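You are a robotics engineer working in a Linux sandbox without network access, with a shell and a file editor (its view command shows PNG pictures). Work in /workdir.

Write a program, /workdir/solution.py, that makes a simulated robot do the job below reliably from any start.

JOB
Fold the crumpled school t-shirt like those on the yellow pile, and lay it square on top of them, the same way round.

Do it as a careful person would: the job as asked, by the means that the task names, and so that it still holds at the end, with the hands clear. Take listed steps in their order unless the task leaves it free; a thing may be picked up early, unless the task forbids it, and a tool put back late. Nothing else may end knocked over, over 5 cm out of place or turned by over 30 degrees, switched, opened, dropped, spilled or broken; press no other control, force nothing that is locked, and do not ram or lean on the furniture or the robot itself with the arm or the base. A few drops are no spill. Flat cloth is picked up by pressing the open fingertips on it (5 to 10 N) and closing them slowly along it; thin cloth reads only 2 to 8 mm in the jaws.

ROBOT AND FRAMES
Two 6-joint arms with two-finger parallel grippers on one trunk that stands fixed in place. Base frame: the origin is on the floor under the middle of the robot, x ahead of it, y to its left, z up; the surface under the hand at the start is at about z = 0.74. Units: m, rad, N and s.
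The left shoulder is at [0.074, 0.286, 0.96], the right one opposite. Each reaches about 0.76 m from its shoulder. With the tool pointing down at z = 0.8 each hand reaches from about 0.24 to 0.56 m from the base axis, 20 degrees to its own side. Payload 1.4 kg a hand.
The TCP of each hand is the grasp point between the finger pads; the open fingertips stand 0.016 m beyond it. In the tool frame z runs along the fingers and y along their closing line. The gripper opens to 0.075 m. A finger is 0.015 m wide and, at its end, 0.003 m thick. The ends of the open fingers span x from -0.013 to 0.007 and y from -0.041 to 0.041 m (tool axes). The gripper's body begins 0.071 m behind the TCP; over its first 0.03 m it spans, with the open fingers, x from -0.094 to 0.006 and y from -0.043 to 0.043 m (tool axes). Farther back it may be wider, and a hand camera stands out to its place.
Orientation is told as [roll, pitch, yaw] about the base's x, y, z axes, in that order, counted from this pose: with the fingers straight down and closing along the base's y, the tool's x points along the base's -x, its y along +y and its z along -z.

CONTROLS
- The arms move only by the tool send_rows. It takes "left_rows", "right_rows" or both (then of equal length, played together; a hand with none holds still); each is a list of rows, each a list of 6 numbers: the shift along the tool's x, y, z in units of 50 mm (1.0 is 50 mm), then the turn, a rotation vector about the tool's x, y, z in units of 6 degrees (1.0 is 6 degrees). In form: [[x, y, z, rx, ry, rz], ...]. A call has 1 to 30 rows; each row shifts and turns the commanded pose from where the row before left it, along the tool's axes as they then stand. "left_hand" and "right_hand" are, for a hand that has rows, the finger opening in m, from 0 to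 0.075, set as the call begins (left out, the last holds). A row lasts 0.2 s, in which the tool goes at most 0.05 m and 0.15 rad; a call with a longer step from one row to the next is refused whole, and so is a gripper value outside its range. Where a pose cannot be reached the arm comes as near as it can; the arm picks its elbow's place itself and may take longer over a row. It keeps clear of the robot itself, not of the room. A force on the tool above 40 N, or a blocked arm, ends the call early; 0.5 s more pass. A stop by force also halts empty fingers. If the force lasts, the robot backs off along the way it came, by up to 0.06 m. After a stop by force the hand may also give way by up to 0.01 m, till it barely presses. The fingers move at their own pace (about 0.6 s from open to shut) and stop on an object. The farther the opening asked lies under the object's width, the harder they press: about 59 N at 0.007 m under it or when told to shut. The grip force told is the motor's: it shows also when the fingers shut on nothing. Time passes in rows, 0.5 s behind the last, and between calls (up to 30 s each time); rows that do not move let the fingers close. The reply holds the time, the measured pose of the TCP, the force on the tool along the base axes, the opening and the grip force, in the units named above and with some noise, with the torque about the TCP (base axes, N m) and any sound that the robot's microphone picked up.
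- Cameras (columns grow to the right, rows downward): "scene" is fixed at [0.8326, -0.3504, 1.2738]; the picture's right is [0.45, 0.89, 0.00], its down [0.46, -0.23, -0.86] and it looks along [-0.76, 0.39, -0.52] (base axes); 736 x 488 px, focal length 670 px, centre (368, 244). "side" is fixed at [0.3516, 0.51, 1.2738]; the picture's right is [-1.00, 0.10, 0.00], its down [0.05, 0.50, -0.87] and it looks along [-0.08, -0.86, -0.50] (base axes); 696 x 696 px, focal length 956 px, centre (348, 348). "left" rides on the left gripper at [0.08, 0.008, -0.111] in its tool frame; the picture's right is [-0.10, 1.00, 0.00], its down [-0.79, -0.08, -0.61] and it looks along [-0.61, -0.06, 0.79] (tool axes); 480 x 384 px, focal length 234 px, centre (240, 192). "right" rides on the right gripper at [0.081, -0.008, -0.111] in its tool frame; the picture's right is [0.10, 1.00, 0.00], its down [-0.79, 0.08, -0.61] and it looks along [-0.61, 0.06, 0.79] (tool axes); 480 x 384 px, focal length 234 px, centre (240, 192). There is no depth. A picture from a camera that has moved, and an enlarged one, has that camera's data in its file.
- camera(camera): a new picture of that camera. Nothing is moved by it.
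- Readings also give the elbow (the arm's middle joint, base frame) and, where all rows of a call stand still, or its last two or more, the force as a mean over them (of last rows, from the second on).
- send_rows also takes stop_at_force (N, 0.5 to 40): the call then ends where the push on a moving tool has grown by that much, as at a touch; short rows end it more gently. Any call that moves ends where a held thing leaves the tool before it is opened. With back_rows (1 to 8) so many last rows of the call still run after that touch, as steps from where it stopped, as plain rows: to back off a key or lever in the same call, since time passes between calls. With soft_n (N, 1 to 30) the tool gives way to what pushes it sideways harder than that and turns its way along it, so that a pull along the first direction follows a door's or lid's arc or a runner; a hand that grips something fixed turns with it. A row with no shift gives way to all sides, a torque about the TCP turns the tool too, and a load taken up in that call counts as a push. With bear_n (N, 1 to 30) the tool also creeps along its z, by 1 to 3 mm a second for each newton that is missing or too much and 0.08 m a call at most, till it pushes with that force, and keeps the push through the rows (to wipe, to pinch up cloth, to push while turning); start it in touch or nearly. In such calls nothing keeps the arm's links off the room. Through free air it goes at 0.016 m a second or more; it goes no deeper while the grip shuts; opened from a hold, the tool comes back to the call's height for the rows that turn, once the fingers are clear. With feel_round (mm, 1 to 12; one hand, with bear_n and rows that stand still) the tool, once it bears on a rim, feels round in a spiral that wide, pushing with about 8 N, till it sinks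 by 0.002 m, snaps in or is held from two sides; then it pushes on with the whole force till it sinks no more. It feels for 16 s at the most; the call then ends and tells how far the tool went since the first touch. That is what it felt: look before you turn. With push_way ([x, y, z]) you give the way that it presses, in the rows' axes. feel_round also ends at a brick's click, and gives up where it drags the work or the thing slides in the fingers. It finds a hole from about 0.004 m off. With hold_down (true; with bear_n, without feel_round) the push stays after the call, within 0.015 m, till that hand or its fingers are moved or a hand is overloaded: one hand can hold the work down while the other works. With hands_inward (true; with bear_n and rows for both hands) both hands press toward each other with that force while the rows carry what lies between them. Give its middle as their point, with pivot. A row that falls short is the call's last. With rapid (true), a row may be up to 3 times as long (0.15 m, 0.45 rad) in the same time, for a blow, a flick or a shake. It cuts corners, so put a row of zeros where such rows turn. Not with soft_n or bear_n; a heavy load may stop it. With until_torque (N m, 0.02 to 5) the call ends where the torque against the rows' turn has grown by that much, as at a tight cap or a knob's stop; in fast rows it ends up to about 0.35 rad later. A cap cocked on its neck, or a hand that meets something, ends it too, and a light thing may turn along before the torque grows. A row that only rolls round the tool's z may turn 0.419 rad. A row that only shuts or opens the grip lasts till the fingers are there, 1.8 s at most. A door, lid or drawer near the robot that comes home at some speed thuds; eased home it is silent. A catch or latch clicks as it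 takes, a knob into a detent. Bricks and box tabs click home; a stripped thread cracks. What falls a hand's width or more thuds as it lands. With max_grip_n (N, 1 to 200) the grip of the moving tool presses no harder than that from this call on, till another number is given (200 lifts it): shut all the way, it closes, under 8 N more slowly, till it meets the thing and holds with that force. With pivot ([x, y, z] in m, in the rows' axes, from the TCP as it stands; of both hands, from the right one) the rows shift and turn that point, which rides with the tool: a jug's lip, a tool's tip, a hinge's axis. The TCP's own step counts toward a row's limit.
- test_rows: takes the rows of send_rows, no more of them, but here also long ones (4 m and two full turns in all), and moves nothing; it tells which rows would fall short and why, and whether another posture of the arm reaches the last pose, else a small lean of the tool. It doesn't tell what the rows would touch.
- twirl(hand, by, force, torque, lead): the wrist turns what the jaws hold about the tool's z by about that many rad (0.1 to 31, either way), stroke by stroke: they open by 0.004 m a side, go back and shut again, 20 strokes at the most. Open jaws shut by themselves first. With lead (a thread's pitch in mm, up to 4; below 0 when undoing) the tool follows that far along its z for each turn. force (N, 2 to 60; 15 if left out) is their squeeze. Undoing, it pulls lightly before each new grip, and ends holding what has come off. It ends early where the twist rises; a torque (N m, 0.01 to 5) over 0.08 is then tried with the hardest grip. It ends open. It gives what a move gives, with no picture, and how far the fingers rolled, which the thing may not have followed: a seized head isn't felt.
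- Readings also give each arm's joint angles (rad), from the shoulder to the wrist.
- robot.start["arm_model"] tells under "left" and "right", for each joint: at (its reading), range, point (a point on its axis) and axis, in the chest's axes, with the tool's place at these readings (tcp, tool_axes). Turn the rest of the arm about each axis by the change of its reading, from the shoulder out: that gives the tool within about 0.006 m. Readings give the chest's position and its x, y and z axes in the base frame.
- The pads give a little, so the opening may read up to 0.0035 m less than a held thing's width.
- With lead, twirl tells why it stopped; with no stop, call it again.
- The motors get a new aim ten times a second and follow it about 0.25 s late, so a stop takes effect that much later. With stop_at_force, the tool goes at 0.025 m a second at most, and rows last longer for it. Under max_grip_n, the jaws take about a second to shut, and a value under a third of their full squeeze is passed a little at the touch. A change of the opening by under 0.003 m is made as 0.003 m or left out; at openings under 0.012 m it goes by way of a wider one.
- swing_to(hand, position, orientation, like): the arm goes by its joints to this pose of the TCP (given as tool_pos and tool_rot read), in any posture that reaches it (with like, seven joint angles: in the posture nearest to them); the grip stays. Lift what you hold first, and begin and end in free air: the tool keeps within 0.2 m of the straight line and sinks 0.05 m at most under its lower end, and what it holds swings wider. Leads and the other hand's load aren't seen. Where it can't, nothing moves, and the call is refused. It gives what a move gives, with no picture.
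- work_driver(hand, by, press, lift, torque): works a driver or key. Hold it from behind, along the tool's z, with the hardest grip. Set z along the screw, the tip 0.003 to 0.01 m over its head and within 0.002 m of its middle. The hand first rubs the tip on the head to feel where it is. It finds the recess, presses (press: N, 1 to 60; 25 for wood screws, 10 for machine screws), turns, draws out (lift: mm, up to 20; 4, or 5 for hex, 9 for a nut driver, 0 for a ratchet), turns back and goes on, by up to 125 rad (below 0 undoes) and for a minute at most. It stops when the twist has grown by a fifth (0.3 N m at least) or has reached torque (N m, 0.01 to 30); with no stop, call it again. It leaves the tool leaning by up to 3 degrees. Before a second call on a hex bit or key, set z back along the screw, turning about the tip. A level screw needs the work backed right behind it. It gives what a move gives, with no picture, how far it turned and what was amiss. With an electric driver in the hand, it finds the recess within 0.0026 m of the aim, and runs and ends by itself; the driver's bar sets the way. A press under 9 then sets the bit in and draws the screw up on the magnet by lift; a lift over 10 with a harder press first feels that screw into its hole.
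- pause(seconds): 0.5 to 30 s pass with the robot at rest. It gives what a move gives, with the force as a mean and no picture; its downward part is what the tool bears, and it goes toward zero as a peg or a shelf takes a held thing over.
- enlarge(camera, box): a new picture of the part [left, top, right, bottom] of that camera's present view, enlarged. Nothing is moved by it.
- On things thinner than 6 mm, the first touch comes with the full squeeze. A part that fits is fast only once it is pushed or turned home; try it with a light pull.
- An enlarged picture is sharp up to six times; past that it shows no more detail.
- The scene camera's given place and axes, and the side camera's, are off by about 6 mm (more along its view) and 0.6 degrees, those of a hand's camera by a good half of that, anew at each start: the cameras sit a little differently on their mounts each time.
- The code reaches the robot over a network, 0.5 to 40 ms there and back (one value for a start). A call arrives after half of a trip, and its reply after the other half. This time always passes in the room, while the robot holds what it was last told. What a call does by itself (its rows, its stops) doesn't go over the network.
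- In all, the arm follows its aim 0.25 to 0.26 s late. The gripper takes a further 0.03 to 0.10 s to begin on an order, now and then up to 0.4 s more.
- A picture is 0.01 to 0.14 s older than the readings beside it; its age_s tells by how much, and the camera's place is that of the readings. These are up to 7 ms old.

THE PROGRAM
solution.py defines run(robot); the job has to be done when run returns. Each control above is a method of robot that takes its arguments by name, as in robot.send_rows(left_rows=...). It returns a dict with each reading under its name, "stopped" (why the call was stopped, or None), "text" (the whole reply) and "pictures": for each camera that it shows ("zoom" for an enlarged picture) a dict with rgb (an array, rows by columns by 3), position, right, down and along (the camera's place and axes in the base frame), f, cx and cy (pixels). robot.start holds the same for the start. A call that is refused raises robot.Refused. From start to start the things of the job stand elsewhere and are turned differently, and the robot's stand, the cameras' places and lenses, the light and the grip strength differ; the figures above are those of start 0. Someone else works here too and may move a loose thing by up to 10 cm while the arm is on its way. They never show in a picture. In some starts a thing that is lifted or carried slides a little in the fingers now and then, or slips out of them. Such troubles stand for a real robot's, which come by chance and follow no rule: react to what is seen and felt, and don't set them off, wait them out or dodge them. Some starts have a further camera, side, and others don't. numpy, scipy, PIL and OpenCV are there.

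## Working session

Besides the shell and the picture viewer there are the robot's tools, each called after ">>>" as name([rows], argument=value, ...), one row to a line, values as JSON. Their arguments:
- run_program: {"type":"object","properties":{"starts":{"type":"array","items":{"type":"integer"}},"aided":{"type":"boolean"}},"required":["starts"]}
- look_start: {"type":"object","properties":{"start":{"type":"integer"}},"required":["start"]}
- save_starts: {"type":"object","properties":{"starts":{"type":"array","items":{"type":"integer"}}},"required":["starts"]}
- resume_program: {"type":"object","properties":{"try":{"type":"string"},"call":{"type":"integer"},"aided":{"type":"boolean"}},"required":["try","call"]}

Start 0 reads:
time: 0.0
left_tool_pos: [0.2686, 0.0531, 0.9796]
left_tool_rot: [0.0, -0.004, -0.003]
left_force: [-1.0, 0.2, 1.1]
left_torque: [0.0, -0.01, 0.01]
left_width: 0.0749
left_finger_force: 0.0
left_joint angles: [0.775, 0.311, 0.0, 1.466, 1.363, 1.573, 0.773]
left_elbow: [0.1319, 0.2301, 1.2111]
right_tool_pos: [0.3299, -0.2173, 0.98]
right_tool_rot: [0.003, -0.002, 0.002]
right_force: [0.2, -0.6, 1.1]
right_torque: [-0.02, -0.03, -0.03]
right_width: 0.0749
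right_finger_force: 0.1
right_joint angles: [0.257, 0.197, 0.0, 1.607, 1.333, 1.567, 0.255]
right_elbow: [0.1291, -0.2819, 1.2192]
chest position: [-0.0, -0.0, 0.9599]
chest axes: [[1.0, 0.0, 0.0], [0.0, 1.0, 0.0], [0.0, 0.0, 1.0]]
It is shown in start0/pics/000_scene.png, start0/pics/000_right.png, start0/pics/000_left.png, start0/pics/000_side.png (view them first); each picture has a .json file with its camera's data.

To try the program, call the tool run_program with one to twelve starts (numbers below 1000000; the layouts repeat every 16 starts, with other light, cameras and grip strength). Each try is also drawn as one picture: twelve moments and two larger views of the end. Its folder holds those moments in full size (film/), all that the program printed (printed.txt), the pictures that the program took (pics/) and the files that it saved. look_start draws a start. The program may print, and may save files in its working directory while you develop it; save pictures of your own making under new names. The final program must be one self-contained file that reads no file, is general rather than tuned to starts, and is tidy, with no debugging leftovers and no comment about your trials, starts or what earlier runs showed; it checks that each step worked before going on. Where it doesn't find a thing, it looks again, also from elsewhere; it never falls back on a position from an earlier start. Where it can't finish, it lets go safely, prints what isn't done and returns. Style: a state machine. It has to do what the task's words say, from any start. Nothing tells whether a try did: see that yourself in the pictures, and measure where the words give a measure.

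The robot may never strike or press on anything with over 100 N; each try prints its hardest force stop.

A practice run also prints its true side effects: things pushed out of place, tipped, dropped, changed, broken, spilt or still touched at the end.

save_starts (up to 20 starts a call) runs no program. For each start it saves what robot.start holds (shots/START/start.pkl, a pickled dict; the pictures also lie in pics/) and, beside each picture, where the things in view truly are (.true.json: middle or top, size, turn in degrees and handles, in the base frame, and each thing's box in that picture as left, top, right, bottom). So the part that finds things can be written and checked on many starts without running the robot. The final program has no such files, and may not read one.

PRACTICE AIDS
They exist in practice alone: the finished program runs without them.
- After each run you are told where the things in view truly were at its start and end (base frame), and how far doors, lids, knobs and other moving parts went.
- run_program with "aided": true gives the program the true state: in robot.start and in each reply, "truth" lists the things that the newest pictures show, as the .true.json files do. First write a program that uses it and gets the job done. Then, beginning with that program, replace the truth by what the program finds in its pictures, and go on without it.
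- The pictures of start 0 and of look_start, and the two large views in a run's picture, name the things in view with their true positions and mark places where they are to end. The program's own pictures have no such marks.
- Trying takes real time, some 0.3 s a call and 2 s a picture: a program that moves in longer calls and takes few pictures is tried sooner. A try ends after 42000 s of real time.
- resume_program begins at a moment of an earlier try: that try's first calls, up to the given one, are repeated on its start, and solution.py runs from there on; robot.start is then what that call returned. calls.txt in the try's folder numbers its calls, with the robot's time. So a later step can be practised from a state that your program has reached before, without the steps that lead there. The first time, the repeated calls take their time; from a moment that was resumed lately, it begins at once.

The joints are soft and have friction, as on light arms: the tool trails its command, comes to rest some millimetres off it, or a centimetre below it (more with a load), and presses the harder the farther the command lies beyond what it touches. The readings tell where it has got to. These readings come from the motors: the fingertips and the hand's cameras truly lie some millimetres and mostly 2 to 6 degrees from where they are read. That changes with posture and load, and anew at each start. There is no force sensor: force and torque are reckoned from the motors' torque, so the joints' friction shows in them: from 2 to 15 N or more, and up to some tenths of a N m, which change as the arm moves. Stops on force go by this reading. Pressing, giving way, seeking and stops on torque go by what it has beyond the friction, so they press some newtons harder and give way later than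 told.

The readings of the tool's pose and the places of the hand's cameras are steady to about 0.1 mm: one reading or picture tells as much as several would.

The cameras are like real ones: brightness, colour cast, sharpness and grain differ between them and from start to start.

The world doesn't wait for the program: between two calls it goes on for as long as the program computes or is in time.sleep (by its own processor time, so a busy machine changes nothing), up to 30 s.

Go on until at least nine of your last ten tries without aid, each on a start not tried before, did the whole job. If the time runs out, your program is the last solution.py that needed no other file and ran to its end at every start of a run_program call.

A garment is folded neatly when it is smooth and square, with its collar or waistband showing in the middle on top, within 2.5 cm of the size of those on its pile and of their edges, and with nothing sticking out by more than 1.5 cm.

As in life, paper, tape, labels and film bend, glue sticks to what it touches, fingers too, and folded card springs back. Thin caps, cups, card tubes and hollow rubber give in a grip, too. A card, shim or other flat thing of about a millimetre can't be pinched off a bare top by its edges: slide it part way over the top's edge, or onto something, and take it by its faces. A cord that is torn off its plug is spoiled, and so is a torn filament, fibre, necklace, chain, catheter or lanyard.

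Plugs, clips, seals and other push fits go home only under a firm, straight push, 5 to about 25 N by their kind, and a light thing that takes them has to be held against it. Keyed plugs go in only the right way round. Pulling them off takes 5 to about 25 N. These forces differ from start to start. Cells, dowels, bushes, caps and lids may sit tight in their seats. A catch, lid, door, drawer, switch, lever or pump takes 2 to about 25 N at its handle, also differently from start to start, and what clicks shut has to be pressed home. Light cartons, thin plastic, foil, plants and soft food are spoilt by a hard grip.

```bash
cd /workdir; ls -laR . | head -50; cat start0/pics/*.json; nproc; free -g; python3 --version; pip list 2>/dev/null
```

```text
.:
total 16
drwxr-xr-x  4 agent agent 4096 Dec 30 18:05 .
drwxr-xr-x 22 root  root  4096 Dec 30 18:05 ..
drwxr-xr-x  2 agent agent 4096 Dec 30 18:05 pics
drwxr-xr-x  3 agent agent 4096 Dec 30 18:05 start0

./pics:
total 8
drwxr-xr-x 2 agent agent 4096 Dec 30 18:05 .
drwxr-xr-x 4 agent agent 4096 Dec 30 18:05 ..

./start0:
total 12
drwxr-xr-x 3 agent agent 4096 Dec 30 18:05 .
drwxr-xr-x 4 agent agent 4096 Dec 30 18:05 ..
drwxr-xr-x 2 agent agent 4096 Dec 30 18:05 pics

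./start0/pics:
total 1628
drwxr-xr-x 2 agent agent   4096 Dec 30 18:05 .
drwxr-xr-x 3 agent agent   4096 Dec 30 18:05 ..
-rw-r--r-- 1 agent agent    195 Jan  1  1970 000_left.json
-rw-r--r-- 1 agent agent 266674 Jan  1  1970 000_left.png
-rw-r--r-- 1 agent agent    197 Jan  1  1970 000_right.json
-rw-r--r-- 1 agent agent 268286 Jan  1  1970 000_right.png
-rw-r--r-- 1 agent agent    196 Jan  1  1970 000_scene.json
-rw-r--r-- 1 agent agent 517697 Jan  1  1970 000_scene.png
-rw-r--r-- 1 agent agent    196 Jan  1  1970 000_side.json
-rw-r--r-- 1 agent agent 578735 Jan  1  1970 000_side.png
{"position": [0.1886, 0.0613, 1.0908], "right": [0.1, 0.995, 0.0003], "down": [0.7846, -0.0791, 0.6149], "along": [0.6119, -0.0612, -0.7885], "f": 233.6, "cx": 240.0, "cy": 192.0, "age_s": 0.036}{"position": [0.2498, -0.2252, 1.0905], "right": [-0.0996, 0.995, 0.0033], "down": [0.7853, 0.0765, 0.6144], "along": [0.6111, 0.0637, -0.789], "f": 233.6, "cx": 240.0, "cy": 192.0, "age_s": 0.024}{"position": [0.8326, -0.3504, 1.2738], "right": [0.4539, 0.891, 0.0], "down": [0.4594, -0.234, -0.8568], "along": [-0.7635, 0.3889, -0.5156], "f": 670.4, "cx": 368.0, "cy": 244.0, "age_s": 0.026}{"position": [0.3516, 0.51, 1.2738], "right": [-0.9954, 0.0955, 0.0], "down": [0.0479, 0.4992, -0.8651], "along": [-0.0826, -0.8612, -0.5015], "f": 956.1, "cx": 348.0, "cy": 348.0, "age_s": 0.037}2
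               total        used        free      shared  buff/cache   available
Mem:               3           0           3           0           0           3
Swap:              0           0           0
Python 3.13.15
```

View /workdir/start0/pics/000_scene.png

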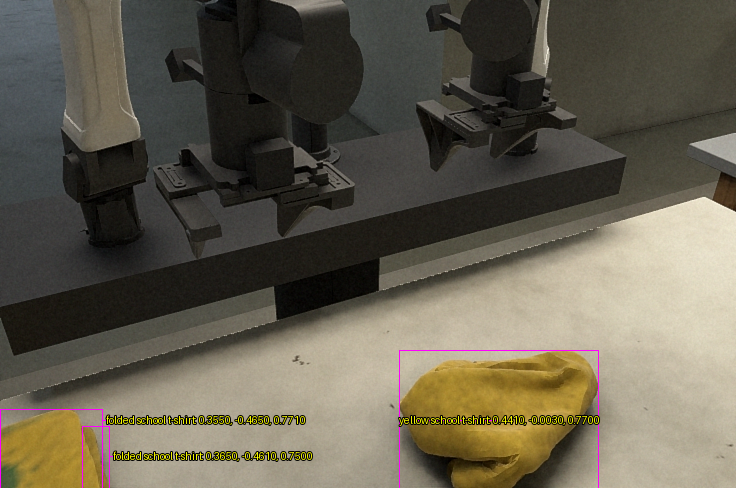

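View /workdir/start0/pics/000_side.png

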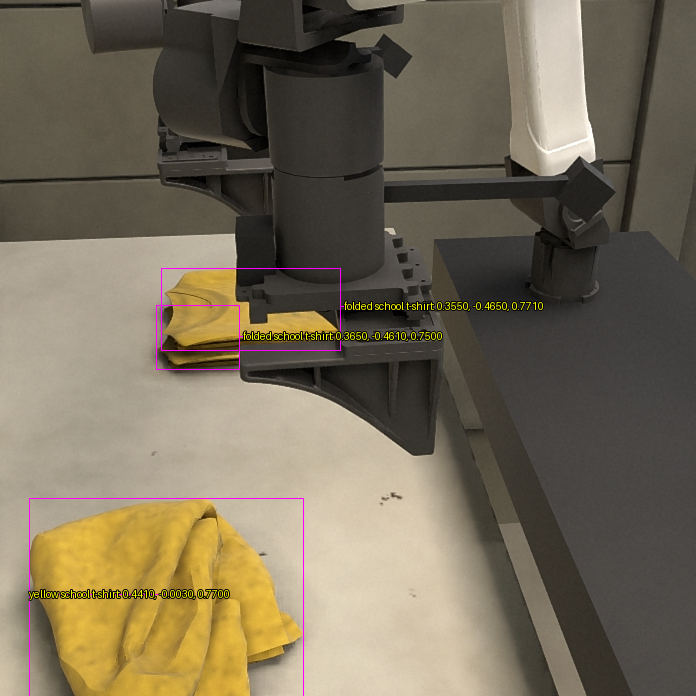

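View /workdir/start0/pics/000_left.png

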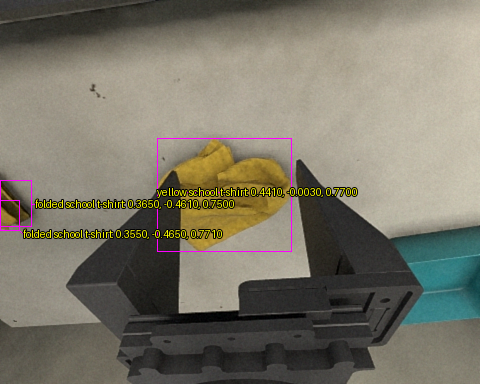

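View /workdir/start0/pics/000_right.png

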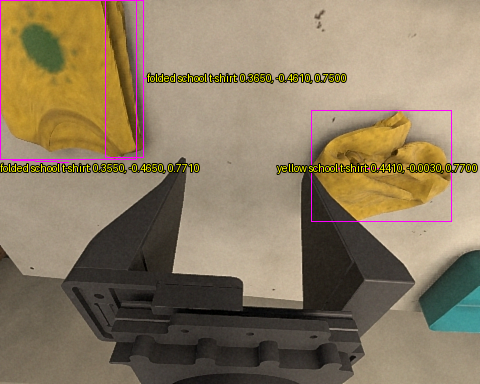

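>>> save_starts(starts=[0,1,2,3,4,5,6,7,8,9,10,11,12,13,14,15])

```text
shots/0: start.pkl, pics/000_scene.true.json, pics/000_right.true.json, pics/000_left.true.json, pics/000_side.true.json
shots/1: start.pkl, pics/000_scene.true.json, pics/000_right.true.json, pics/000_left.true.json, pics/000_side.true.json
shots/2: start.pkl, pics/000_scene.true.json, pics/000_right.true.json, pics/000_left.true.json, pics/000_side.true.json
shots/3: start.pkl, pics/000_scene.true.json, pics/000_right.true.json, pics/000_left.true.json, pics/000_side.true.json
shots/4: start.pkl, pics/000_scene.true.json, pics/000_right.true.json, pics/000_left.true.json, pics/000_side.true.json
shots/5: start.pkl, pics/000_scene.true.json, pics/000_right.true.json, pics/000_left.true.json, pics/000_side.true.json
shots/6: start.pkl, pics/000_scene.true.json, pics/000_right.true.json, pics/000_left.true.json, pics/000_side.true.json
shots/7: start.pkl, pics/000_scene.true.json, pics/000_right.true.json, pics/000_left.true.json, pics/000_side.true.json
shots/8: start.pkl, pics/000_scene.true.json, pics/000_right.true.json, pics/000_left.true.json, pics/000_side.true.json
shots/9: start.pkl, pics/000_scene.true.json, pics/000_right.true.json, pics/000_left.true.json, pics/000_side.true.json
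shots/10: start.pkl, pics/000_scene.true.json, pics/000_right.true.json, pics/000_left.true.json, pics/000_side.true.json
shots/11: start.pkl, pics/000_scene.true.json, pics/000_right.true.json, pics/000_left.true.json, pics/000_side.true.json
shots/12: start.pkl, pics/000_scene.true.json, pics/000_right.true.json, pics/000_left.true.json, pics/000_side.true.json
shots/13: start.pkl, pics/000_scene.true.json, pics/000_right.true.json, pics/000_left.true.json, pics/000_side.true.json
shots/14: start.pkl, pics/000_scene.true.json, pics/000_right.true.json, pics/000_left.true.json, pics/000_side.true.json
shots/15: start.pkl, pics/000_scene.true.json, pics/000_right.true.json, pics/000_left.true.json, pics/000_side.true.json
```

>>> look_start(start=1)

```text
time: 0.0
left_tool_pos: [0.2723, -0.0168, 0.9799]
left_tool_rot: [-0.003, 0.002, -0.003]
left_force: [0.3, -0.2, 0.2]
left_torque: [0.01, 0.0, 0.02]
left_width: 0.075
left_finger_force: 0.1
left_joint angles: [0.888, 0.546, 0.0, 1.126, 1.466, 1.567, 0.887]
left_elbow: [0.159, 0.1781, 1.1858]
right_tool_pos: [0.3074, -0.41, 0.9799]
right_tool_rot: [0.007, 0.002, -0.004]
right_force: [-2.0, -0.7, -0.6]
right_torque: [0.02, 0.02, -0.05]
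right_width: 0.075
right_finger_force: 0.0
right_joint angles: [-0.365, 0.152, 0.0, 1.662, 1.332, 1.566, -0.361]
right_elbow: [0.116, -0.3209, 1.2212]
chest position: [0.0001, 0.0, 0.9599]
chest axes: [[1.0, 0.0, 0.0], [0.0, 1.0, 0.0], [0.0, 0.0, 1.0]]
pictures: runs/002_start1/pics/000_scene.png, runs/002_start1/pics/000_right.png, runs/002_start1/pics/000_left.png, runs/002_start1/pics/000_side.png
```

```bash
cd /workdir; ls shots/0 shots/0/pics; cat shots/0/pics/000_right.true.json; echo; python3 -c "
import pickle,pprint
s=pickle.load(open('shots/0/start.pkl','rb'))
for k,v in s.items():
    if k=='pictures':
        print({c:list(p.keys()) for c,p in v.items()})
    else: print(k,':',pprint.pformat(v,width=200))
"; python3 -c "
import numpy,scipy,cv2,PIL; print(numpy.__version__,scipy.__version__,cv2.__version__,PIL.__version__)"; python3 -c "help('modules')" 2>/dev/null | tail -90; which gcc g++ cc clang
```

```text
shots/0:
pics
start.pkl

shots/0/pics:
000_left.json
000_left.png
000_left.true.json
000_right.json
000_right.png
000_right.true.json
000_scene.json
000_scene.png
000_scene.true.json
000_side.json
000_side.png
000_side.true.json
{"time_s": 0.0, "things": [{"name": "yellow school t-shirt", "centre": [0.441, -0.003, 0.77], "corners": [[0.333, 0.01, 0.742], [0.394, -0.091, 0.775], [0.53, -0.048, 0.79], [0.451, 0.125, 0.758]], "top_z": 0.818, "own_corners": [[0.405, 0.003, 0.741], [0.405, 0.061, 0.742], [0.392, 0.022, 0.763], [0.475, 0.002, 0.741]], "lies_open": 0.21, "neck": [0.464, 0.065, 0.743], "box": [311, 110, 451, 221]}, {"name": "folded school t-shirt", "centre": [0.355, -0.465, 0.771], "size": [0.189, 0.229, 0.021], "yaw": -89.0, "tilt": 0, "foot_top_z": [0.761, 0.782], "box": [0, 0, 136, 159]}, {"name": "folded school t-shirt", "centre": [0.365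, -0.461, 0.75], "size": [0.189, 0.229, 0.021], "yaw": -91.0, "tilt": 0, "foot_top_z": [0.738, 0.762], "box": [105, 0, 143, 157]}]}
stopped : None
text : ('time: 0.0\n'
 'left_tool_pos: [0.2686, 0.0531, 0.9796]\n'
 'left_tool_rot: [0.0, -0.004, -0.003]\n'
 'left_force: [-1.0, 0.2, 1.1]\n'
 'left_torque: [0.0, -0.01, 0.01]\n'
 'left_width: 0.0749\n'
 'left_finger_force: 0.0\n'
 'left_joint angles: [0.775, 0.311, 0.0, 1.466, 1.363, 1.573, 0.773]\n'
 'left_elbow: [0.1319, 0.2301, 1.2111]\n'
 'right_tool_pos: [0.3299, -0.2173, 0.98]\n'
 'right_tool_rot: [0.003, -0.002, 0.002]\n'
 'right_force: [0.2, -0.6, 1.1]\n'
 'right_torque: [-0.02, -0.03, -0.03]\n'
 'right_width: 0.0749\n'
 'right_finger_force: 0.1\n'
 'right_joint angles: [0.257, 0.197, 0.0, 1.607, 1.333, 1.567, 0.255]\n'
 'right_elbow: [0.1291, -0.2819, 1.2192]\n'
 'chest position: [-0.0, -0.0, 0.9599]\n'
 'chest axes: [[1.0, 0.0, 0.0], [0.0, 1.0, 0.0], [0.0, 0.0, 1.0]]')
time : 0.0
left_tool_pos : [0.2686, 0.0531, 0.9796]
left_tool_rot : [0.0, -0.004, -0.003]
left_force : [-1.0, 0.2, 1.1]
left_torque : [0.0, -0.01, 0.01]
left_width : 0.0749
left_finger_force : 0.0
left_joint angles : [0.775, 0.311, 0.0, 1.466, 1.363, 1.573, 0.773]
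left_elbow : [0.1319, 0.2301, 1.2111]
right_tool_pos : [0.3299, -0.2173, 0.98]
right_tool_rot : [0.003, -0.002, 0.002]
right_force : [0.2, -0.6, 1.1]
right_torque : [-0.02, -0.03, -0.03]
right_width : 0.0749
right_finger_force : 0.1
right_joint angles : [0.257, 0.197, 0.0, 1.607, 1.333, 1.567, 0.255]
right_elbow : [0.1291, -0.2819, 1.2192]
chest position : [-0.0, -0.0, 0.9599]
chest axes : [[1.0, 0.0, 0.0], [0.0, 1.0, 0.0], [0.0, 0.0, 1.0]]
{'scene': ['position', 'right', 'down', 'along', 'f', 'cx', 'cy', 'age_s', 'rgb'], 'right': ['position', 'right', 'down', 'along', 'f', 'cx', 'cy', 'age_s', 'rgb'], 'left': ['position', 'right', 'down', 'along', 'f', 'cx', 'cy', 'age_s', 'rgb'], 'side': ['position', 'right', 'down', 'along', 'f', 'cx', 'cy', 'age_s', 'rgb']}
arm_model : {'left': {'at': [0.77545, 0.31032, 0.0, 1.46625, 1.36275, 1.57307, 0.77248],
          'axis': [[0.0, 0.0, -1.0], [0.7, 0.7141, 0.0], [0.0, 0.0, 0.0], [0.7, 0.7141, 0.0], [0.7, 0.7141, 0.0], [0.7141, -0.7, 0.0022], [-0.0032, 0.0, 1.0]],
          'point': [[0.06, 0.3, -0.0409], [0.0743, 0.286, 0.0], [0.0743, 0.286, 0.0], [0.1318, 0.2295, 0.2514], [0.3119, 0.0531, 0.2601], [0.3402, 0.0253, 0.1862], [0.3121, 0.053, 0.1508]],
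          'range': [[-2.58309, 3.01942], [-1.53589, 2.05949], [0.0, 0.0], [0.03491, 3.05433], [-1.53589, 1.53589], [0.03491, 3.10669], [-2.05949, 2.05949]],
          'slides': [False, False, False, False, False, False, False],
          'tcp': [0.2685, 0.0531, 0.0196],
          'tool_axes': [[-1.0, 0.003, -0.0032], [0.003, 1.0, 0.0], [0.0032, 0.0, -1.0]]},
 'right': {'at': [0.25621, 0.19722, 0.0, 1.60815, 1.33326, 1.56748, 0.25464],
           'axis': [[0.0, 0.0, 1.0], [-0.2534, 0.9674, 0.0], [0.0, 0.0, 0.0], [-0.2534, 0.9674, 0.0], [-0.2534, 0.9674, 0.0], [-0.9674, -0.2534, -0.003], [0.002, 0.004, -1.0]],
           'point': [[0.06, -0.3, -0.0409], [0.0793, -0.2949, 0.0], [0.0793, -0.2949, 0.0], [0.1294, -0.2818, 0.2589], [0.3734, -0.2179, 0.2603], [0.4118, -0.2079, 0.1864], [0.3737, -0.2177, 0.151]],
           'range': [[-2.58309, 3.01942], [-1.53589, 2.05949], [0.0, 0.0], [0.03491, 3.05433], [-1.53589, 1.53589], [0.03491, 3.10669], [-2.05949, 2.05949]],
           'slides': [False, False, False, False, False, False, False],
           'tcp': [0.33, -0.2173, 0.0199],
           'tool_axes': [[-1.0, -0.0015, -0.002], [-0.0015, 1.0, 0.004], [0.002, 0.004, -1.0]]}}
2.3.5 1.16.1 4.12.0 12.3.0

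Please wait a moment while I gather a list of all available modules...

OpenGL              _stat               fcntl               readline
PIL                 _statistics         filecmp             reprlib
__future__          _string             fileinput           resource
__hello__           _strptime           fnmatch             rlcompleter
__phello__          _struct             fractions           robot_link
_abc                _suggestions        fsspec              runpy
_aix_support        _symtable           ftplib              sched
_android_support    _sysconfig          functools           scipy
_apple_support      _sysconfigdata__linux_x86_64-linux-gnu gc                  secrets
_ast                _testbuffer         genericpath         select
_asyncio            _testcapi           getopt              selectors
_bisect             _testclinic         getpass             shelve
_blake2             _testclinic_limited gettext             shlex
_bz2                _testexternalinspection glfw                shutil
_codecs             _testimportmultiple glob                signal
_codecs_cn          _testinternalcapi   graphlib            site
_codecs_hk          _testlimitedcapi    grp                 smtplib
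_codecs_iso2022     _testmultiphase     gzip                socket
_codecs_jp          _testsinglephase    hashlib             socketserver
_codecs_kr          _thread             heapq               sqlite3
_codecs_tw          _threading_local    hmac                sre_compile
_collections        _tokenize           html                sre_constants
_collections_abc    _tracemalloc        http                sre_parse
_colorize           _typing             idlelib             ssl
_compat_pickle      _uuid               imaplib             stat
_compression        _warnings           importlib           statistics
_contextvars        _weakref            importlib_resources string
_csv                _weakrefset         inspect             stringprep
_ctypes             _xxtestfuzz         io                  struct
_ctypes_test        _zoneinfo           ipaddress           subprocess
_curses             abc                 itertools           symtable
_curses_panel       absl                json                sys
_datetime           antigravity         keyword             sysconfig
_dbm                argparse            linecache           syslog
_decimal            array               locale              tabnanny
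_elementtree        ast                 logging             tarfile
_functools          asyncio             lzma                tempfile
_gdbm               atexit              mailbox             termios
_hashlib            base64              marshal             test
_heapq              bdb                 math                textwrap
_imp                binascii            mimetypes           this
_interpchannels     bisect              mmap                threading
_interpqueues       builtins            modulefinder        time
_interpreters       bz2                 mujoco              timeit
_io                 cProfile            multiprocessing     tkinter
_ios_support        calendar            netrc               token
_json               cmath               ntpath              tokenize
_locale             cmd                 nturl2path          tomllib
_lsprof             code                numbers             trace
_lzma               codecs              numpy               traceback
_markupbase         codeop              opcode              tracemalloc
_md5                collections         operator            tty
_multibytecodec     colorsys            optparse            turtle
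_multiprocessing    compileall          os                  turtledemo
_opcode             concurrent          pathlib             types
_opcode_metadata    configparser        pdb                 typing
_operator           contextlib          pickle              typing_extensions
_osx_support        contextvars         pickletools         unicodedata
_pickle             copy                pkgutil             unittest
_posixshmem         copyreg             platform            urllib
_posixsubprocess    csv                 plistlib            uuid
_py_abc             ctypes              poplib              venv
_pydatetime         curses              posix               warnings
_pydecimal          cv2                 posixpath           wave
_pyio               dataclasses         pprint              weakref
_pylong             datetime            profile             webbrowser
_pyrepl             dbm                 pstats              wsgiref
_queue              decimal             pty                 xml
_random             difflib             pwd                 xmlrpc
_sha1               dis                 py_compile          xxlimited
_sha2               doctest             pyclbr              xxlimited_35
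_sha3               email               pydoc               xxsubtype
_signal             encodings           pydoc_data          zipapp
_sitebuiltins       ensurepip           pyexpat             zipfile
_socket             enum                queue               zipimport
_sqlite3            errno               quopri              zipp
_sre                etils               random              zlib
_ssl                faulthandler        re                  zoneinfo

Enter any module name to get more help.  Or, type "modules spam" to search
for modules whose name or summary contain the string "spam".
which: no gcc in (/usr/local/sbin:/usr/local/bin:/usr/sbin:/usr/bin:/sbin:/bin)
which: no g++ in (/usr/local/sbin:/usr/local/bin:/usr/sbin:/usr/bin:/sbin:/bin)
which: no cc in (/usr/local/sbin:/usr/local/bin:/usr/sbin:/usr/bin:/sbin:/bin)
which: no clang in (/usr/local/sbin:/usr/local/bin:/usr/sbin:/usr/bin:/sbin:/bin)
```

```bash
cd /workdir; cat > /tmp/a.py <<'E'
import json,glob,pickle
import numpy as np
from PIL import Image
for s in range(16):
    st=pickle.load(open(f'shots/{s}/start.pkl','rb'))
    seen={}
    for f in glob.glob(f'shots/{s}/pics/*.true.json'):
        d=json.load(open(f))
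        for t in (d if isinstance(d,list) else d.get('things',d)):
            t=dict(t); t.pop('box',None)
            seen[json.dumps(t)]=1
    print(s, st['left_tool_pos'], st['right_tool_pos'], st['chest position'], {c:(p['rgb'].shape[:2],round(p['f']),list(np.round(p['position'],2))) for c,p in st['pictures'].items() if c in('scene','side')})
    for k in sorted(seen): print('   ',k)
E
python3 /tmp/a.py | sed 's/np.float64//g'
```

```text
0 [0.2686, 0.0531, 0.9796] [0.3299, -0.2173, 0.98] [-0.0, -0.0, 0.9599] {'scene': ((488, 736), 670, [(0.83), (-0.35), (1.27)]), 'side': ((696, 696), 956, [(0.35), (0.51), (1.27)])}
    {"name": "folded school t-shirt", "centre": [0.355, -0.465, 0.771], "size": [0.189, 0.229, 0.021], "yaw": -89.0, "tilt": 0, "foot_top_z": [0.761, 0.782]}
    {"name": "folded school t-shirt", "centre": [0.365, -0.461, 0.75], "size": [0.189, 0.229, 0.021], "yaw": -91.0, "tilt": 0, "foot_top_z": [0.738, 0.762]}
    {"name": "yellow school t-shirt", "centre": [0.441, -0.003, 0.77], "corners": [[0.333, 0.01, 0.742], [0.394, -0.091, 0.775], [0.53, -0.048, 0.79], [0.451, 0.125, 0.758]], "top_z": 0.818, "own_corners": [[0.405, 0.003, 0.741], [0.405, 0.061, 0.742], [0.392, 0.022, 0.763], [0.475, 0.002, 0.741]], "lies_open": 0.21, "neck": [0.464, 0.065, 0.743]}
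1 [0.2723, -0.0168, 0.9799] [0.3074, -0.41, 0.9799] [0.0001, 0.0, 0.9599] {'scene': ((488, 736), 670, [(0.78), (-0.02), (1.45)]), 'side': ((696, 696), 956, [(0.63), (-0.89), (1.7)])}
    {"name": "folded school t-shirt", "centre": [0.355, -0.715, 0.771], "size": [0.189, 0.229, 0.021], "yaw": -89.0, "tilt": 0, "foot_top_z": [0.761, 0.782]}
    {"name": "folded school t-shirt", "centre": [0.365, -0.711, 0.75], "size": [0.189, 0.229, 0.021], "yaw": -91.0, "tilt": 0, "foot_top_z": [0.738, 0.762]}
    {"name": "yellow school t-shirt", "centre": [0.442, -0.376, 0.77], "corners": [[0.345, -0.326, 0.742], [0.367, -0.442, 0.775], [0.51, -0.449, 0.79], [0.496, -0.259, 0.758]], "top_z": 0.818, "own_corners": [[0.41, -0.358, 0.741], [0.43, -0.303, 0.742], [0.405, -0.336, 0.763], [0.475, -0.383, 0.741]], "lies_open": 0.21, "neck": [0.487, -0.32, 0.743]}
2 [0.2578, 0.0891, 1.0068] [0.3387, -0.2023, 0.9799] [0.0001, 0.0001, 0.96] {'scene': ((488, 736), 670, [(0.56), (0.36), (1.38)]), 'side': ((696, 696), 956, [(0.6), (-0.3), (1.47)])}
    {"name": "folded school t-shirt", "centre": [0.305, -0.415, 0.771], "size": [0.189, 0.229, 0.021], "yaw": -89.0, "tilt": 0, "foot_top_z": [0.761, 0.782]}
    {"name": "folded school t-shirt", "centre": [0.315, -0.411, 0.75], "size": [0.189, 0.229, 0.021], "yaw": -91.0, "tilt": 0, "foot_top_z": [0.738, 0.762]}
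    {"name": "yellow school t-shirt", "centre": [0.399, -0.026, 0.77], "corners": [[0.291, -0.03, 0.742], [0.367, -0.12, 0.775], [0.495, -0.055, 0.789], [0.388, 0.103, 0.758]], "top_z": 0.818, "own_corners": [[0.363, -0.026, 0.741], [0.353, 0.032, 0.742], [0.347, -0.009, 0.763], [0.432, -0.014, 0.741]], "lies_open": 0.21, "neck": [0.411, 0.046, 0.743]}
3 [0.2711, -0.0295, 0.9802] [0.2813, -0.3207, 0.9797] [0.0001, -0.0, 0.96] {'scene': ((488, 736), 670, [(0.08), (-0.63), (1.41)]), 'side': ((696, 696), 956, [(0.79), (-0.19), (1.42)])}
    {"name": "folded school t-shirt", "centre": [0.305, -0.715, 0.771], "size": [0.189, 0.229, 0.021], "yaw": -89.0, "tilt": 0, "foot_top_z": [0.761, 0.782]}
    {"name": "yellow school t-shirt", "centre": [0.411, -0.283, 0.77], "corners": [[0.304, -0.265, 0.742], [0.361, -0.368, 0.775], [0.499, -0.331, 0.789], [0.426, -0.155, 0.758]], "top_z": 0.818, "own_corners": [[0.375, -0.275, 0.741], [0.378, -0.217, 0.742], [0.364, -0.256, 0.763], [0.445, -0.278, 0.741]], "lies_open": 0.21, "neck": [0.437, -0.215, 0.743]}
4 [0.2864, 0.4138, 1.0273] [0.2724, 0.0176, 0.9801] [0.0001, -0.0, 0.9599] {'scene': ((488, 736), 670, [(-0.28), (0.51), (1.29)]), 'side': ((696, 696), 892, [(0.85), (0.14), (1.29)])}
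    {"name": "yellow school t-shirt", "centre": [0.343, 0.374, 0.77], "corners": [[0.314, 0.269, 0.742], [0.423, 0.315, 0.775], [0.4, 0.456, 0.79], [0.218, 0.402, 0.758]], "top_z": 0.818, "own_corners": [[0.332, 0.339, 0.741], [0.274, 0.347, 0.742], [0.312, 0.329, 0.763], [0.343, 0.408, 0.741]], "lies_open": 0.21, "neck": [0.279, 0.406, 0.743]}
5 [0.2721, -0.0345, 0.9799] [0.2597, -0.3497, 0.9794] [0.0, -0.0001, 0.9599] {'scene': ((488, 736), 670, [(0.99), (-0.24), (1.27)]), 'side': ((696, 696), 956, [(0.33), (-0.78), (1.31)])}
    {"name": "folded school t-shirt", "centre": [0.405, -0.665, 0.771], "size": [0.189, 0.229, 0.021], "yaw": -89.0, "tilt": 0, "foot_top_z": [0.761, 0.782]}
    {"name": "folded school t-shirt", "centre": [0.415, -0.66, 0.75], "size": [0.189, 0.229, 0.021], "yaw": -91.0, "tilt": 0, "foot_top_z": [0.738, 0.762]}
    {"name": "yellow school t-shirt", "centre": [0.5, -0.33, 0.77], "corners": [[0.392, -0.313, 0.742], [0.45, -0.416, 0.775], [0.588, -0.377, 0.789], [0.513, -0.201, 0.758]], "top_z": 0.818, "own_corners": [[0.464, -0.323, 0.741], [0.465, -0.264, 0.742], [0.452, -0.303, 0.763], [0.533, -0.325, 0.741]], "lies_open": 0.21, "neck": [0.524, -0.262, 0.743]}
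6 [0.2717, 0.0336, 0.98] [0.3189, -0.2341, 0.9795] [-0.0001, 0.0001, 0.9599] {'scene': ((488, 736), 670, [(0.82), (-0.26), (1.38)]), 'side': ((696, 696), 956, [(0.31), (0.39), (1.38)])}
    {"name": "folded school t-shirt", "centre": [0.405, -0.515, 0.771], "size": [0.189, 0.229, 0.021], "yaw": -89.0, "tilt": 0, "foot_top_z": [0.761, 0.782]}
    {"name": "folded school t-shirt", "centre": [0.415, -0.511, 0.75], "size": [0.189, 0.229, 0.021], "yaw": -91.0, "tilt": 0, "foot_top_z": [0.738, 0.762]}
    {"name": "yellow school t-shirt", "centre": [0.447, -0.181, 0.77], "corners": [[0.352, -0.13, 0.742], [0.372, -0.246, 0.775], [0.514, -0.255, 0.789], [0.503, -0.065, 0.758]], "top_z": 0.818, "own_corners": [[0.416, -0.163, 0.741], [0.437, -0.108, 0.742], [0.411, -0.141, 0.763], [0.481, -0.188, 0.741]], "lies_open": 0.21, "neck": [0.493, -0.126, 0.743]}
7 [0.3172, 0.1043, 0.9799] [0.339, -0.2035, 0.9797] [0.0002, -0.0, 0.9601] {'scene': ((488, 736), 670, [(0.57), (0.44), (1.32)]), 'side': ((696, 696), 956, [(0.89), (-0.07), (1.32)])}
    {"name": "folded school t-shirt", "centre": [0.405, -0.415, 0.771], "size": [0.189, 0.229, 0.021], "yaw": -89.0, "tilt": 0, "foot_top_z": [0.761, 0.782]}
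    {"name": "folded school t-shirt", "centre": [0.415, -0.411, 0.75], "size": [0.189, 0.229, 0.021], "yaw": -91.0, "tilt": 0, "foot_top_z": [0.738, 0.762]}
    {"name": "yellow school t-shirt", "centre": [0.448, -0.061, 0.77], "corners": [[0.346, -0.025, 0.742], [0.384, -0.137, 0.775], [0.526, -0.123, 0.79], [0.485, 0.063, 0.758]], "top_z": 0.818, "own_corners": [[0.414, -0.048, 0.741], [0.426, 0.01, 0.742], [0.406, -0.027, 0.763], [0.482, -0.062, 0.741]], "lies_open": 0.21, "neck": [0.485, 0.001, 0.743]}
8 [0.3222, 0.2291, 0.9795] [0.2647, -0.0697, 1.0127] [0.0, 0.0, 0.96] {'scene': ((488, 736), 670, [(0.87), (0.32), (1.27)]), 'side': ((696, 696), 956, [(0.14), (-0.47), (1.27)])}
    {"name": "folded school t-shirt", "centre": [0.405, -0.315, 0.771], "size": [0.189, 0.229, 0.021], "yaw": -89.0, "tilt": 0, "foot_top_z": [0.761, 0.782]}
    {"name": "folded school t-shirt", "centre": [0.415, -0.311, 0.75], "size": [0.189, 0.229, 0.021], "yaw": -91.0, "tilt": 0, "foot_top_z": [0.738, 0.762]}
    {"name": "yellow school t-shirt", "centre": [0.459, 0.008, 0.77], "corners": [[0.368, 0.067, 0.742], [0.379, -0.05, 0.775], [0.521, -0.07, 0.79], [0.524, 0.12, 0.758]], "top_z": 0.818, "own_corners": [[0.429, 0.029, 0.741], [0.454, 0.082, 0.742], [0.426, 0.052, 0.763], [0.492, -0.001, 0.741]], "lies_open": 0.21, "neck": [0.509, 0.06, 0.743]}
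9 [0.3057, 0.3357, 1.0279] [0.2717, 0.0292, 0.9802] [-0.0, 0.0, 0.9599] {'scene': ((488, 736), 670, [(0.63), (0.42), (1.45)]), 'side': ((696, 696), 956, [(-0.27), (0.55), (1.72)])}
    {"name": "folded school t-shirt", "centre": [0.305, -0.115, 0.771], "size": [0.189, 0.229, 0.021], "yaw": -89.0, "tilt": 0, "foot_top_z": [0.761, 0.782]}
    {"name": "folded school t-shirt", "centre": [0.315, -0.111, 0.75], "size": [0.189, 0.229, 0.021], "yaw": -91.0, "tilt": 0, "foot_top_z": [0.738, 0.762]}
    {"name": "yellow school t-shirt", "centre": [0.317, 0.301, 0.77], "corners": [[0.22, 0.348, 0.742], [0.245, 0.233, 0.775], [0.388, 0.23, 0.79], [0.368, 0.42, 0.758]], "top_z": 0.818, "own_corners": [[0.285, 0.318, 0.741], [0.304, 0.374, 0.742], [0.279, 0.34, 0.763], [0.351, 0.296, 0.741]], "lies_open": 0.21, "neck": [0.361, 0.359, 0.743]}
10 [0.2708, -0.0347, 0.9799] [0.3237, -0.3802, 0.9796] [0.0001, -0.0002, 0.96] {'scene': ((488, 736), 670, [(0.76), (-0.37), (1.47)]), 'side': ((696, 696), 956, [(0.53), (0.2), (1.46)])}
    {"name": "folded school t-shirt", "centre": [0.405, -0.715, 0.771], "size": [0.189, 0.229, 0.021], "yaw": -89.0, "tilt": 0, "foot_top_z": [0.761, 0.782]}
    {"name": "folded school t-shirt", "centre": [0.415, -0.711, 0.75], "size": [0.189, 0.229, 0.021], "yaw": -91.0, "tilt": 0, "foot_top_z": [0.738, 0.762]}
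    {"name": "yellow school t-shirt", "centre": [0.418, -0.277, 0.77], "corners": [[0.328, -0.216, 0.742], [0.337, -0.334, 0.775], [0.478, -0.357, 0.79], [0.484, -0.166, 0.758]], "top_z": 0.818, "own_corners": [[0.388, -0.255, 0.741], [0.414, -0.203, 0.742], [0.385, -0.233, 0.763], [0.451, -0.287, 0.741]], "lies_open": 0.21, "neck": [0.469, -0.226, 0.743]}
11 [0.2613, 0.0811, 1.0222] [0.301, -0.1448, 1.0051] [0.0001, 0.0001, 0.9599] {'scene': ((488, 736), 670, [(0.84), (-0.14), (1.37)]), 'side': ((696, 696), 956, [(0.26), (0.46), (1.37)])}
    {"name": "folded school t-shirt", "centre": [0.405, -0.415, 0.771], "size": [0.189, 0.229, 0.021], "yaw": -89.0, "tilt": 0, "foot_top_z": [0.761, 0.782]}
    {"name": "folded school t-shirt", "centre": [0.415, -0.411, 0.75], "size": [0.189, 0.229, 0.021], "yaw": -91.0, "tilt": 0, "foot_top_z": [0.738, 0.762]}
    {"name": "yellow school t-shirt", "centre": [0.438, -0.023, 0.77], "corners": [[0.334, 0.011, 0.742], [0.375, -0.1, 0.775], [0.517, -0.084, 0.79], [0.472, 0.101, 0.758]], "top_z": 0.818, "own_corners": [[0.403, -0.01, 0.741], [0.415, 0.048, 0.742], [0.395, 0.011, 0.763], [0.472, -0.024, 0.741]], "lies_open": 0.21, "neck": [0.473, 0.04, 0.743]}
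12 [0.3406, 0.2516, 0.9799] [0.2583, -0.0886, 1.0133] [0.0001, -0.0001, 0.9599] {'scene': ((488, 736), 670, [(1.17), (-0.22), (1.47)]), 'side': ((696, 696), 956, [(0.34), (-0.45), (1.41)])}
    {"name": "yellow school t-shirt", "centre": [0.502, 0.113, 0.77], "corners": [[0.48, 0.016, 0.775], [0.6, 0.094, 0.789], [0.476, 0.239, 0.758], [0.394, 0.097, 0.742]], "top_z": 0.818, "own_corners": [[0.465, 0.109, 0.742], [0.449, 0.165, 0.742], [0.448, 0.124, 0.763], [0.533, 0.128, 0.741]], "lies_open": 0.21, "neck": [0.505, 0.185, 0.743]}
13 [0.2856, 0.3108, 1.0272] [0.2737, 0.0159, 0.9799] [-0.0001, -0.0, 0.9601] {'scene': ((488, 736), 670, [(0.84), (0.08), (1.43)]), 'side': ((696, 696), 956, [(0.11), (0.55), (1.52)])}
    {"name": "yellow school t-shirt", "centre": [0.356, 0.339, 0.77], "corners": [[0.309, 0.241, 0.742], [0.424, 0.267, 0.775], [0.427, 0.41, 0.79], [0.237, 0.39, 0.758]], "top_z": 0.818, "own_corners": [[0.339, 0.307, 0.741], [0.283, 0.325, 0.742], [0.317, 0.301, 0.763], [0.361, 0.373, 0.741]], "lies_open": 0.2, "neck": [0.299, 0.383, 0.743]}
14 [0.3232, 0.3991, 0.9799] [0.2698, 0.0428, 0.9801] [-0.0001, 0.0001, 0.9599] {'scene': ((488, 736), 670, [(0.9), (0.42), (1.27)]), 'side': ((696, 696), 956, [(1.15), (-0.18), (1.44)])}
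    {"name": "yellow school t-shirt", "centre": [0.43, 0.334, 0.77], "corners": [[0.477, 0.246, 0.775], [0.517, 0.384, 0.789], [0.328, 0.413, 0.758], [0.359, 0.251, 0.742]], "top_z": 0.818, "own_corners": [[0.405, 0.307, 0.741], [0.356, 0.339, 0.742], [0.383, 0.307, 0.763], [0.444, 0.365, 0.741]], "lies_open": 0.21, "neck": [0.386, 0.39, 0.743]}
15 [0.3067, 0.1322, 0.9797] [0.3429, -0.1969, 0.98] [0.0001, -0.0001, 0.96] {'scene': ((488, 736), 654, [(0.79), (0.19), (1.31)]), 'side': ((696, 696), 956, [(0.05), (0.49), (1.31)])}
    {"name": "folded school t-shirt", "centre": [0.305, -0.415, 0.771], "size": [0.189, 0.229, 0.021], "yaw": -89.0, "tilt": 0, "foot_top_z": [0.761, 0.782]}
    {"name": "folded school t-shirt", "centre": [0.315, -0.411, 0.75], "size": [0.189, 0.229, 0.021], "yaw": -91.0, "tilt": 0, "foot_top_z": [0.738, 0.762]}
    {"name": "yellow school t-shirt", "centre": [0.419, -0.011, 0.77], "corners": [[0.332, -0.059, 0.775], [0.47, -0.097, 0.789], [0.497, 0.092, 0.758], [0.336, 0.059, 0.742]], "top_z": 0.818, "own_corners": [[0.392, 0.014, 0.741], [0.424, 0.063, 0.742], [0.392, 0.036, 0.763], [0.45, -0.025, 0.741]], "lies_open": 0.21, "neck": [0.475, 0.034, 0.743]}
```

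```bash
cd /workdir; cat > /tmp/a.py <<'E'
import json,glob,pickle
import numpy as np
from PIL import Image, ImageDraw
for g in range(4):
    im=Image.new('RGB',(1900,4*384))
    for i in range(4):
        s=g*4+i
        st=pickle.load(open(f'shots/{s}/start.pkl','rb'))
        x=0
        for c in ('scene','side','left','right'):
            if c not in st['pictures']: continue
            p=Image.fromarray(st['pictures'][c]['rgb'])
            p=p.resize((int(p.width*384/p.height),384))
            im.paste(p,(x,i*384)); x+=p.width
        ImageDraw.Draw(im).text((5,i*384+5),str(s),fill=(255,0,0))
    im.save(f'/tmp/g{g}.png')
E
python3 /tmp/a.py
```

```text
(no output)
```

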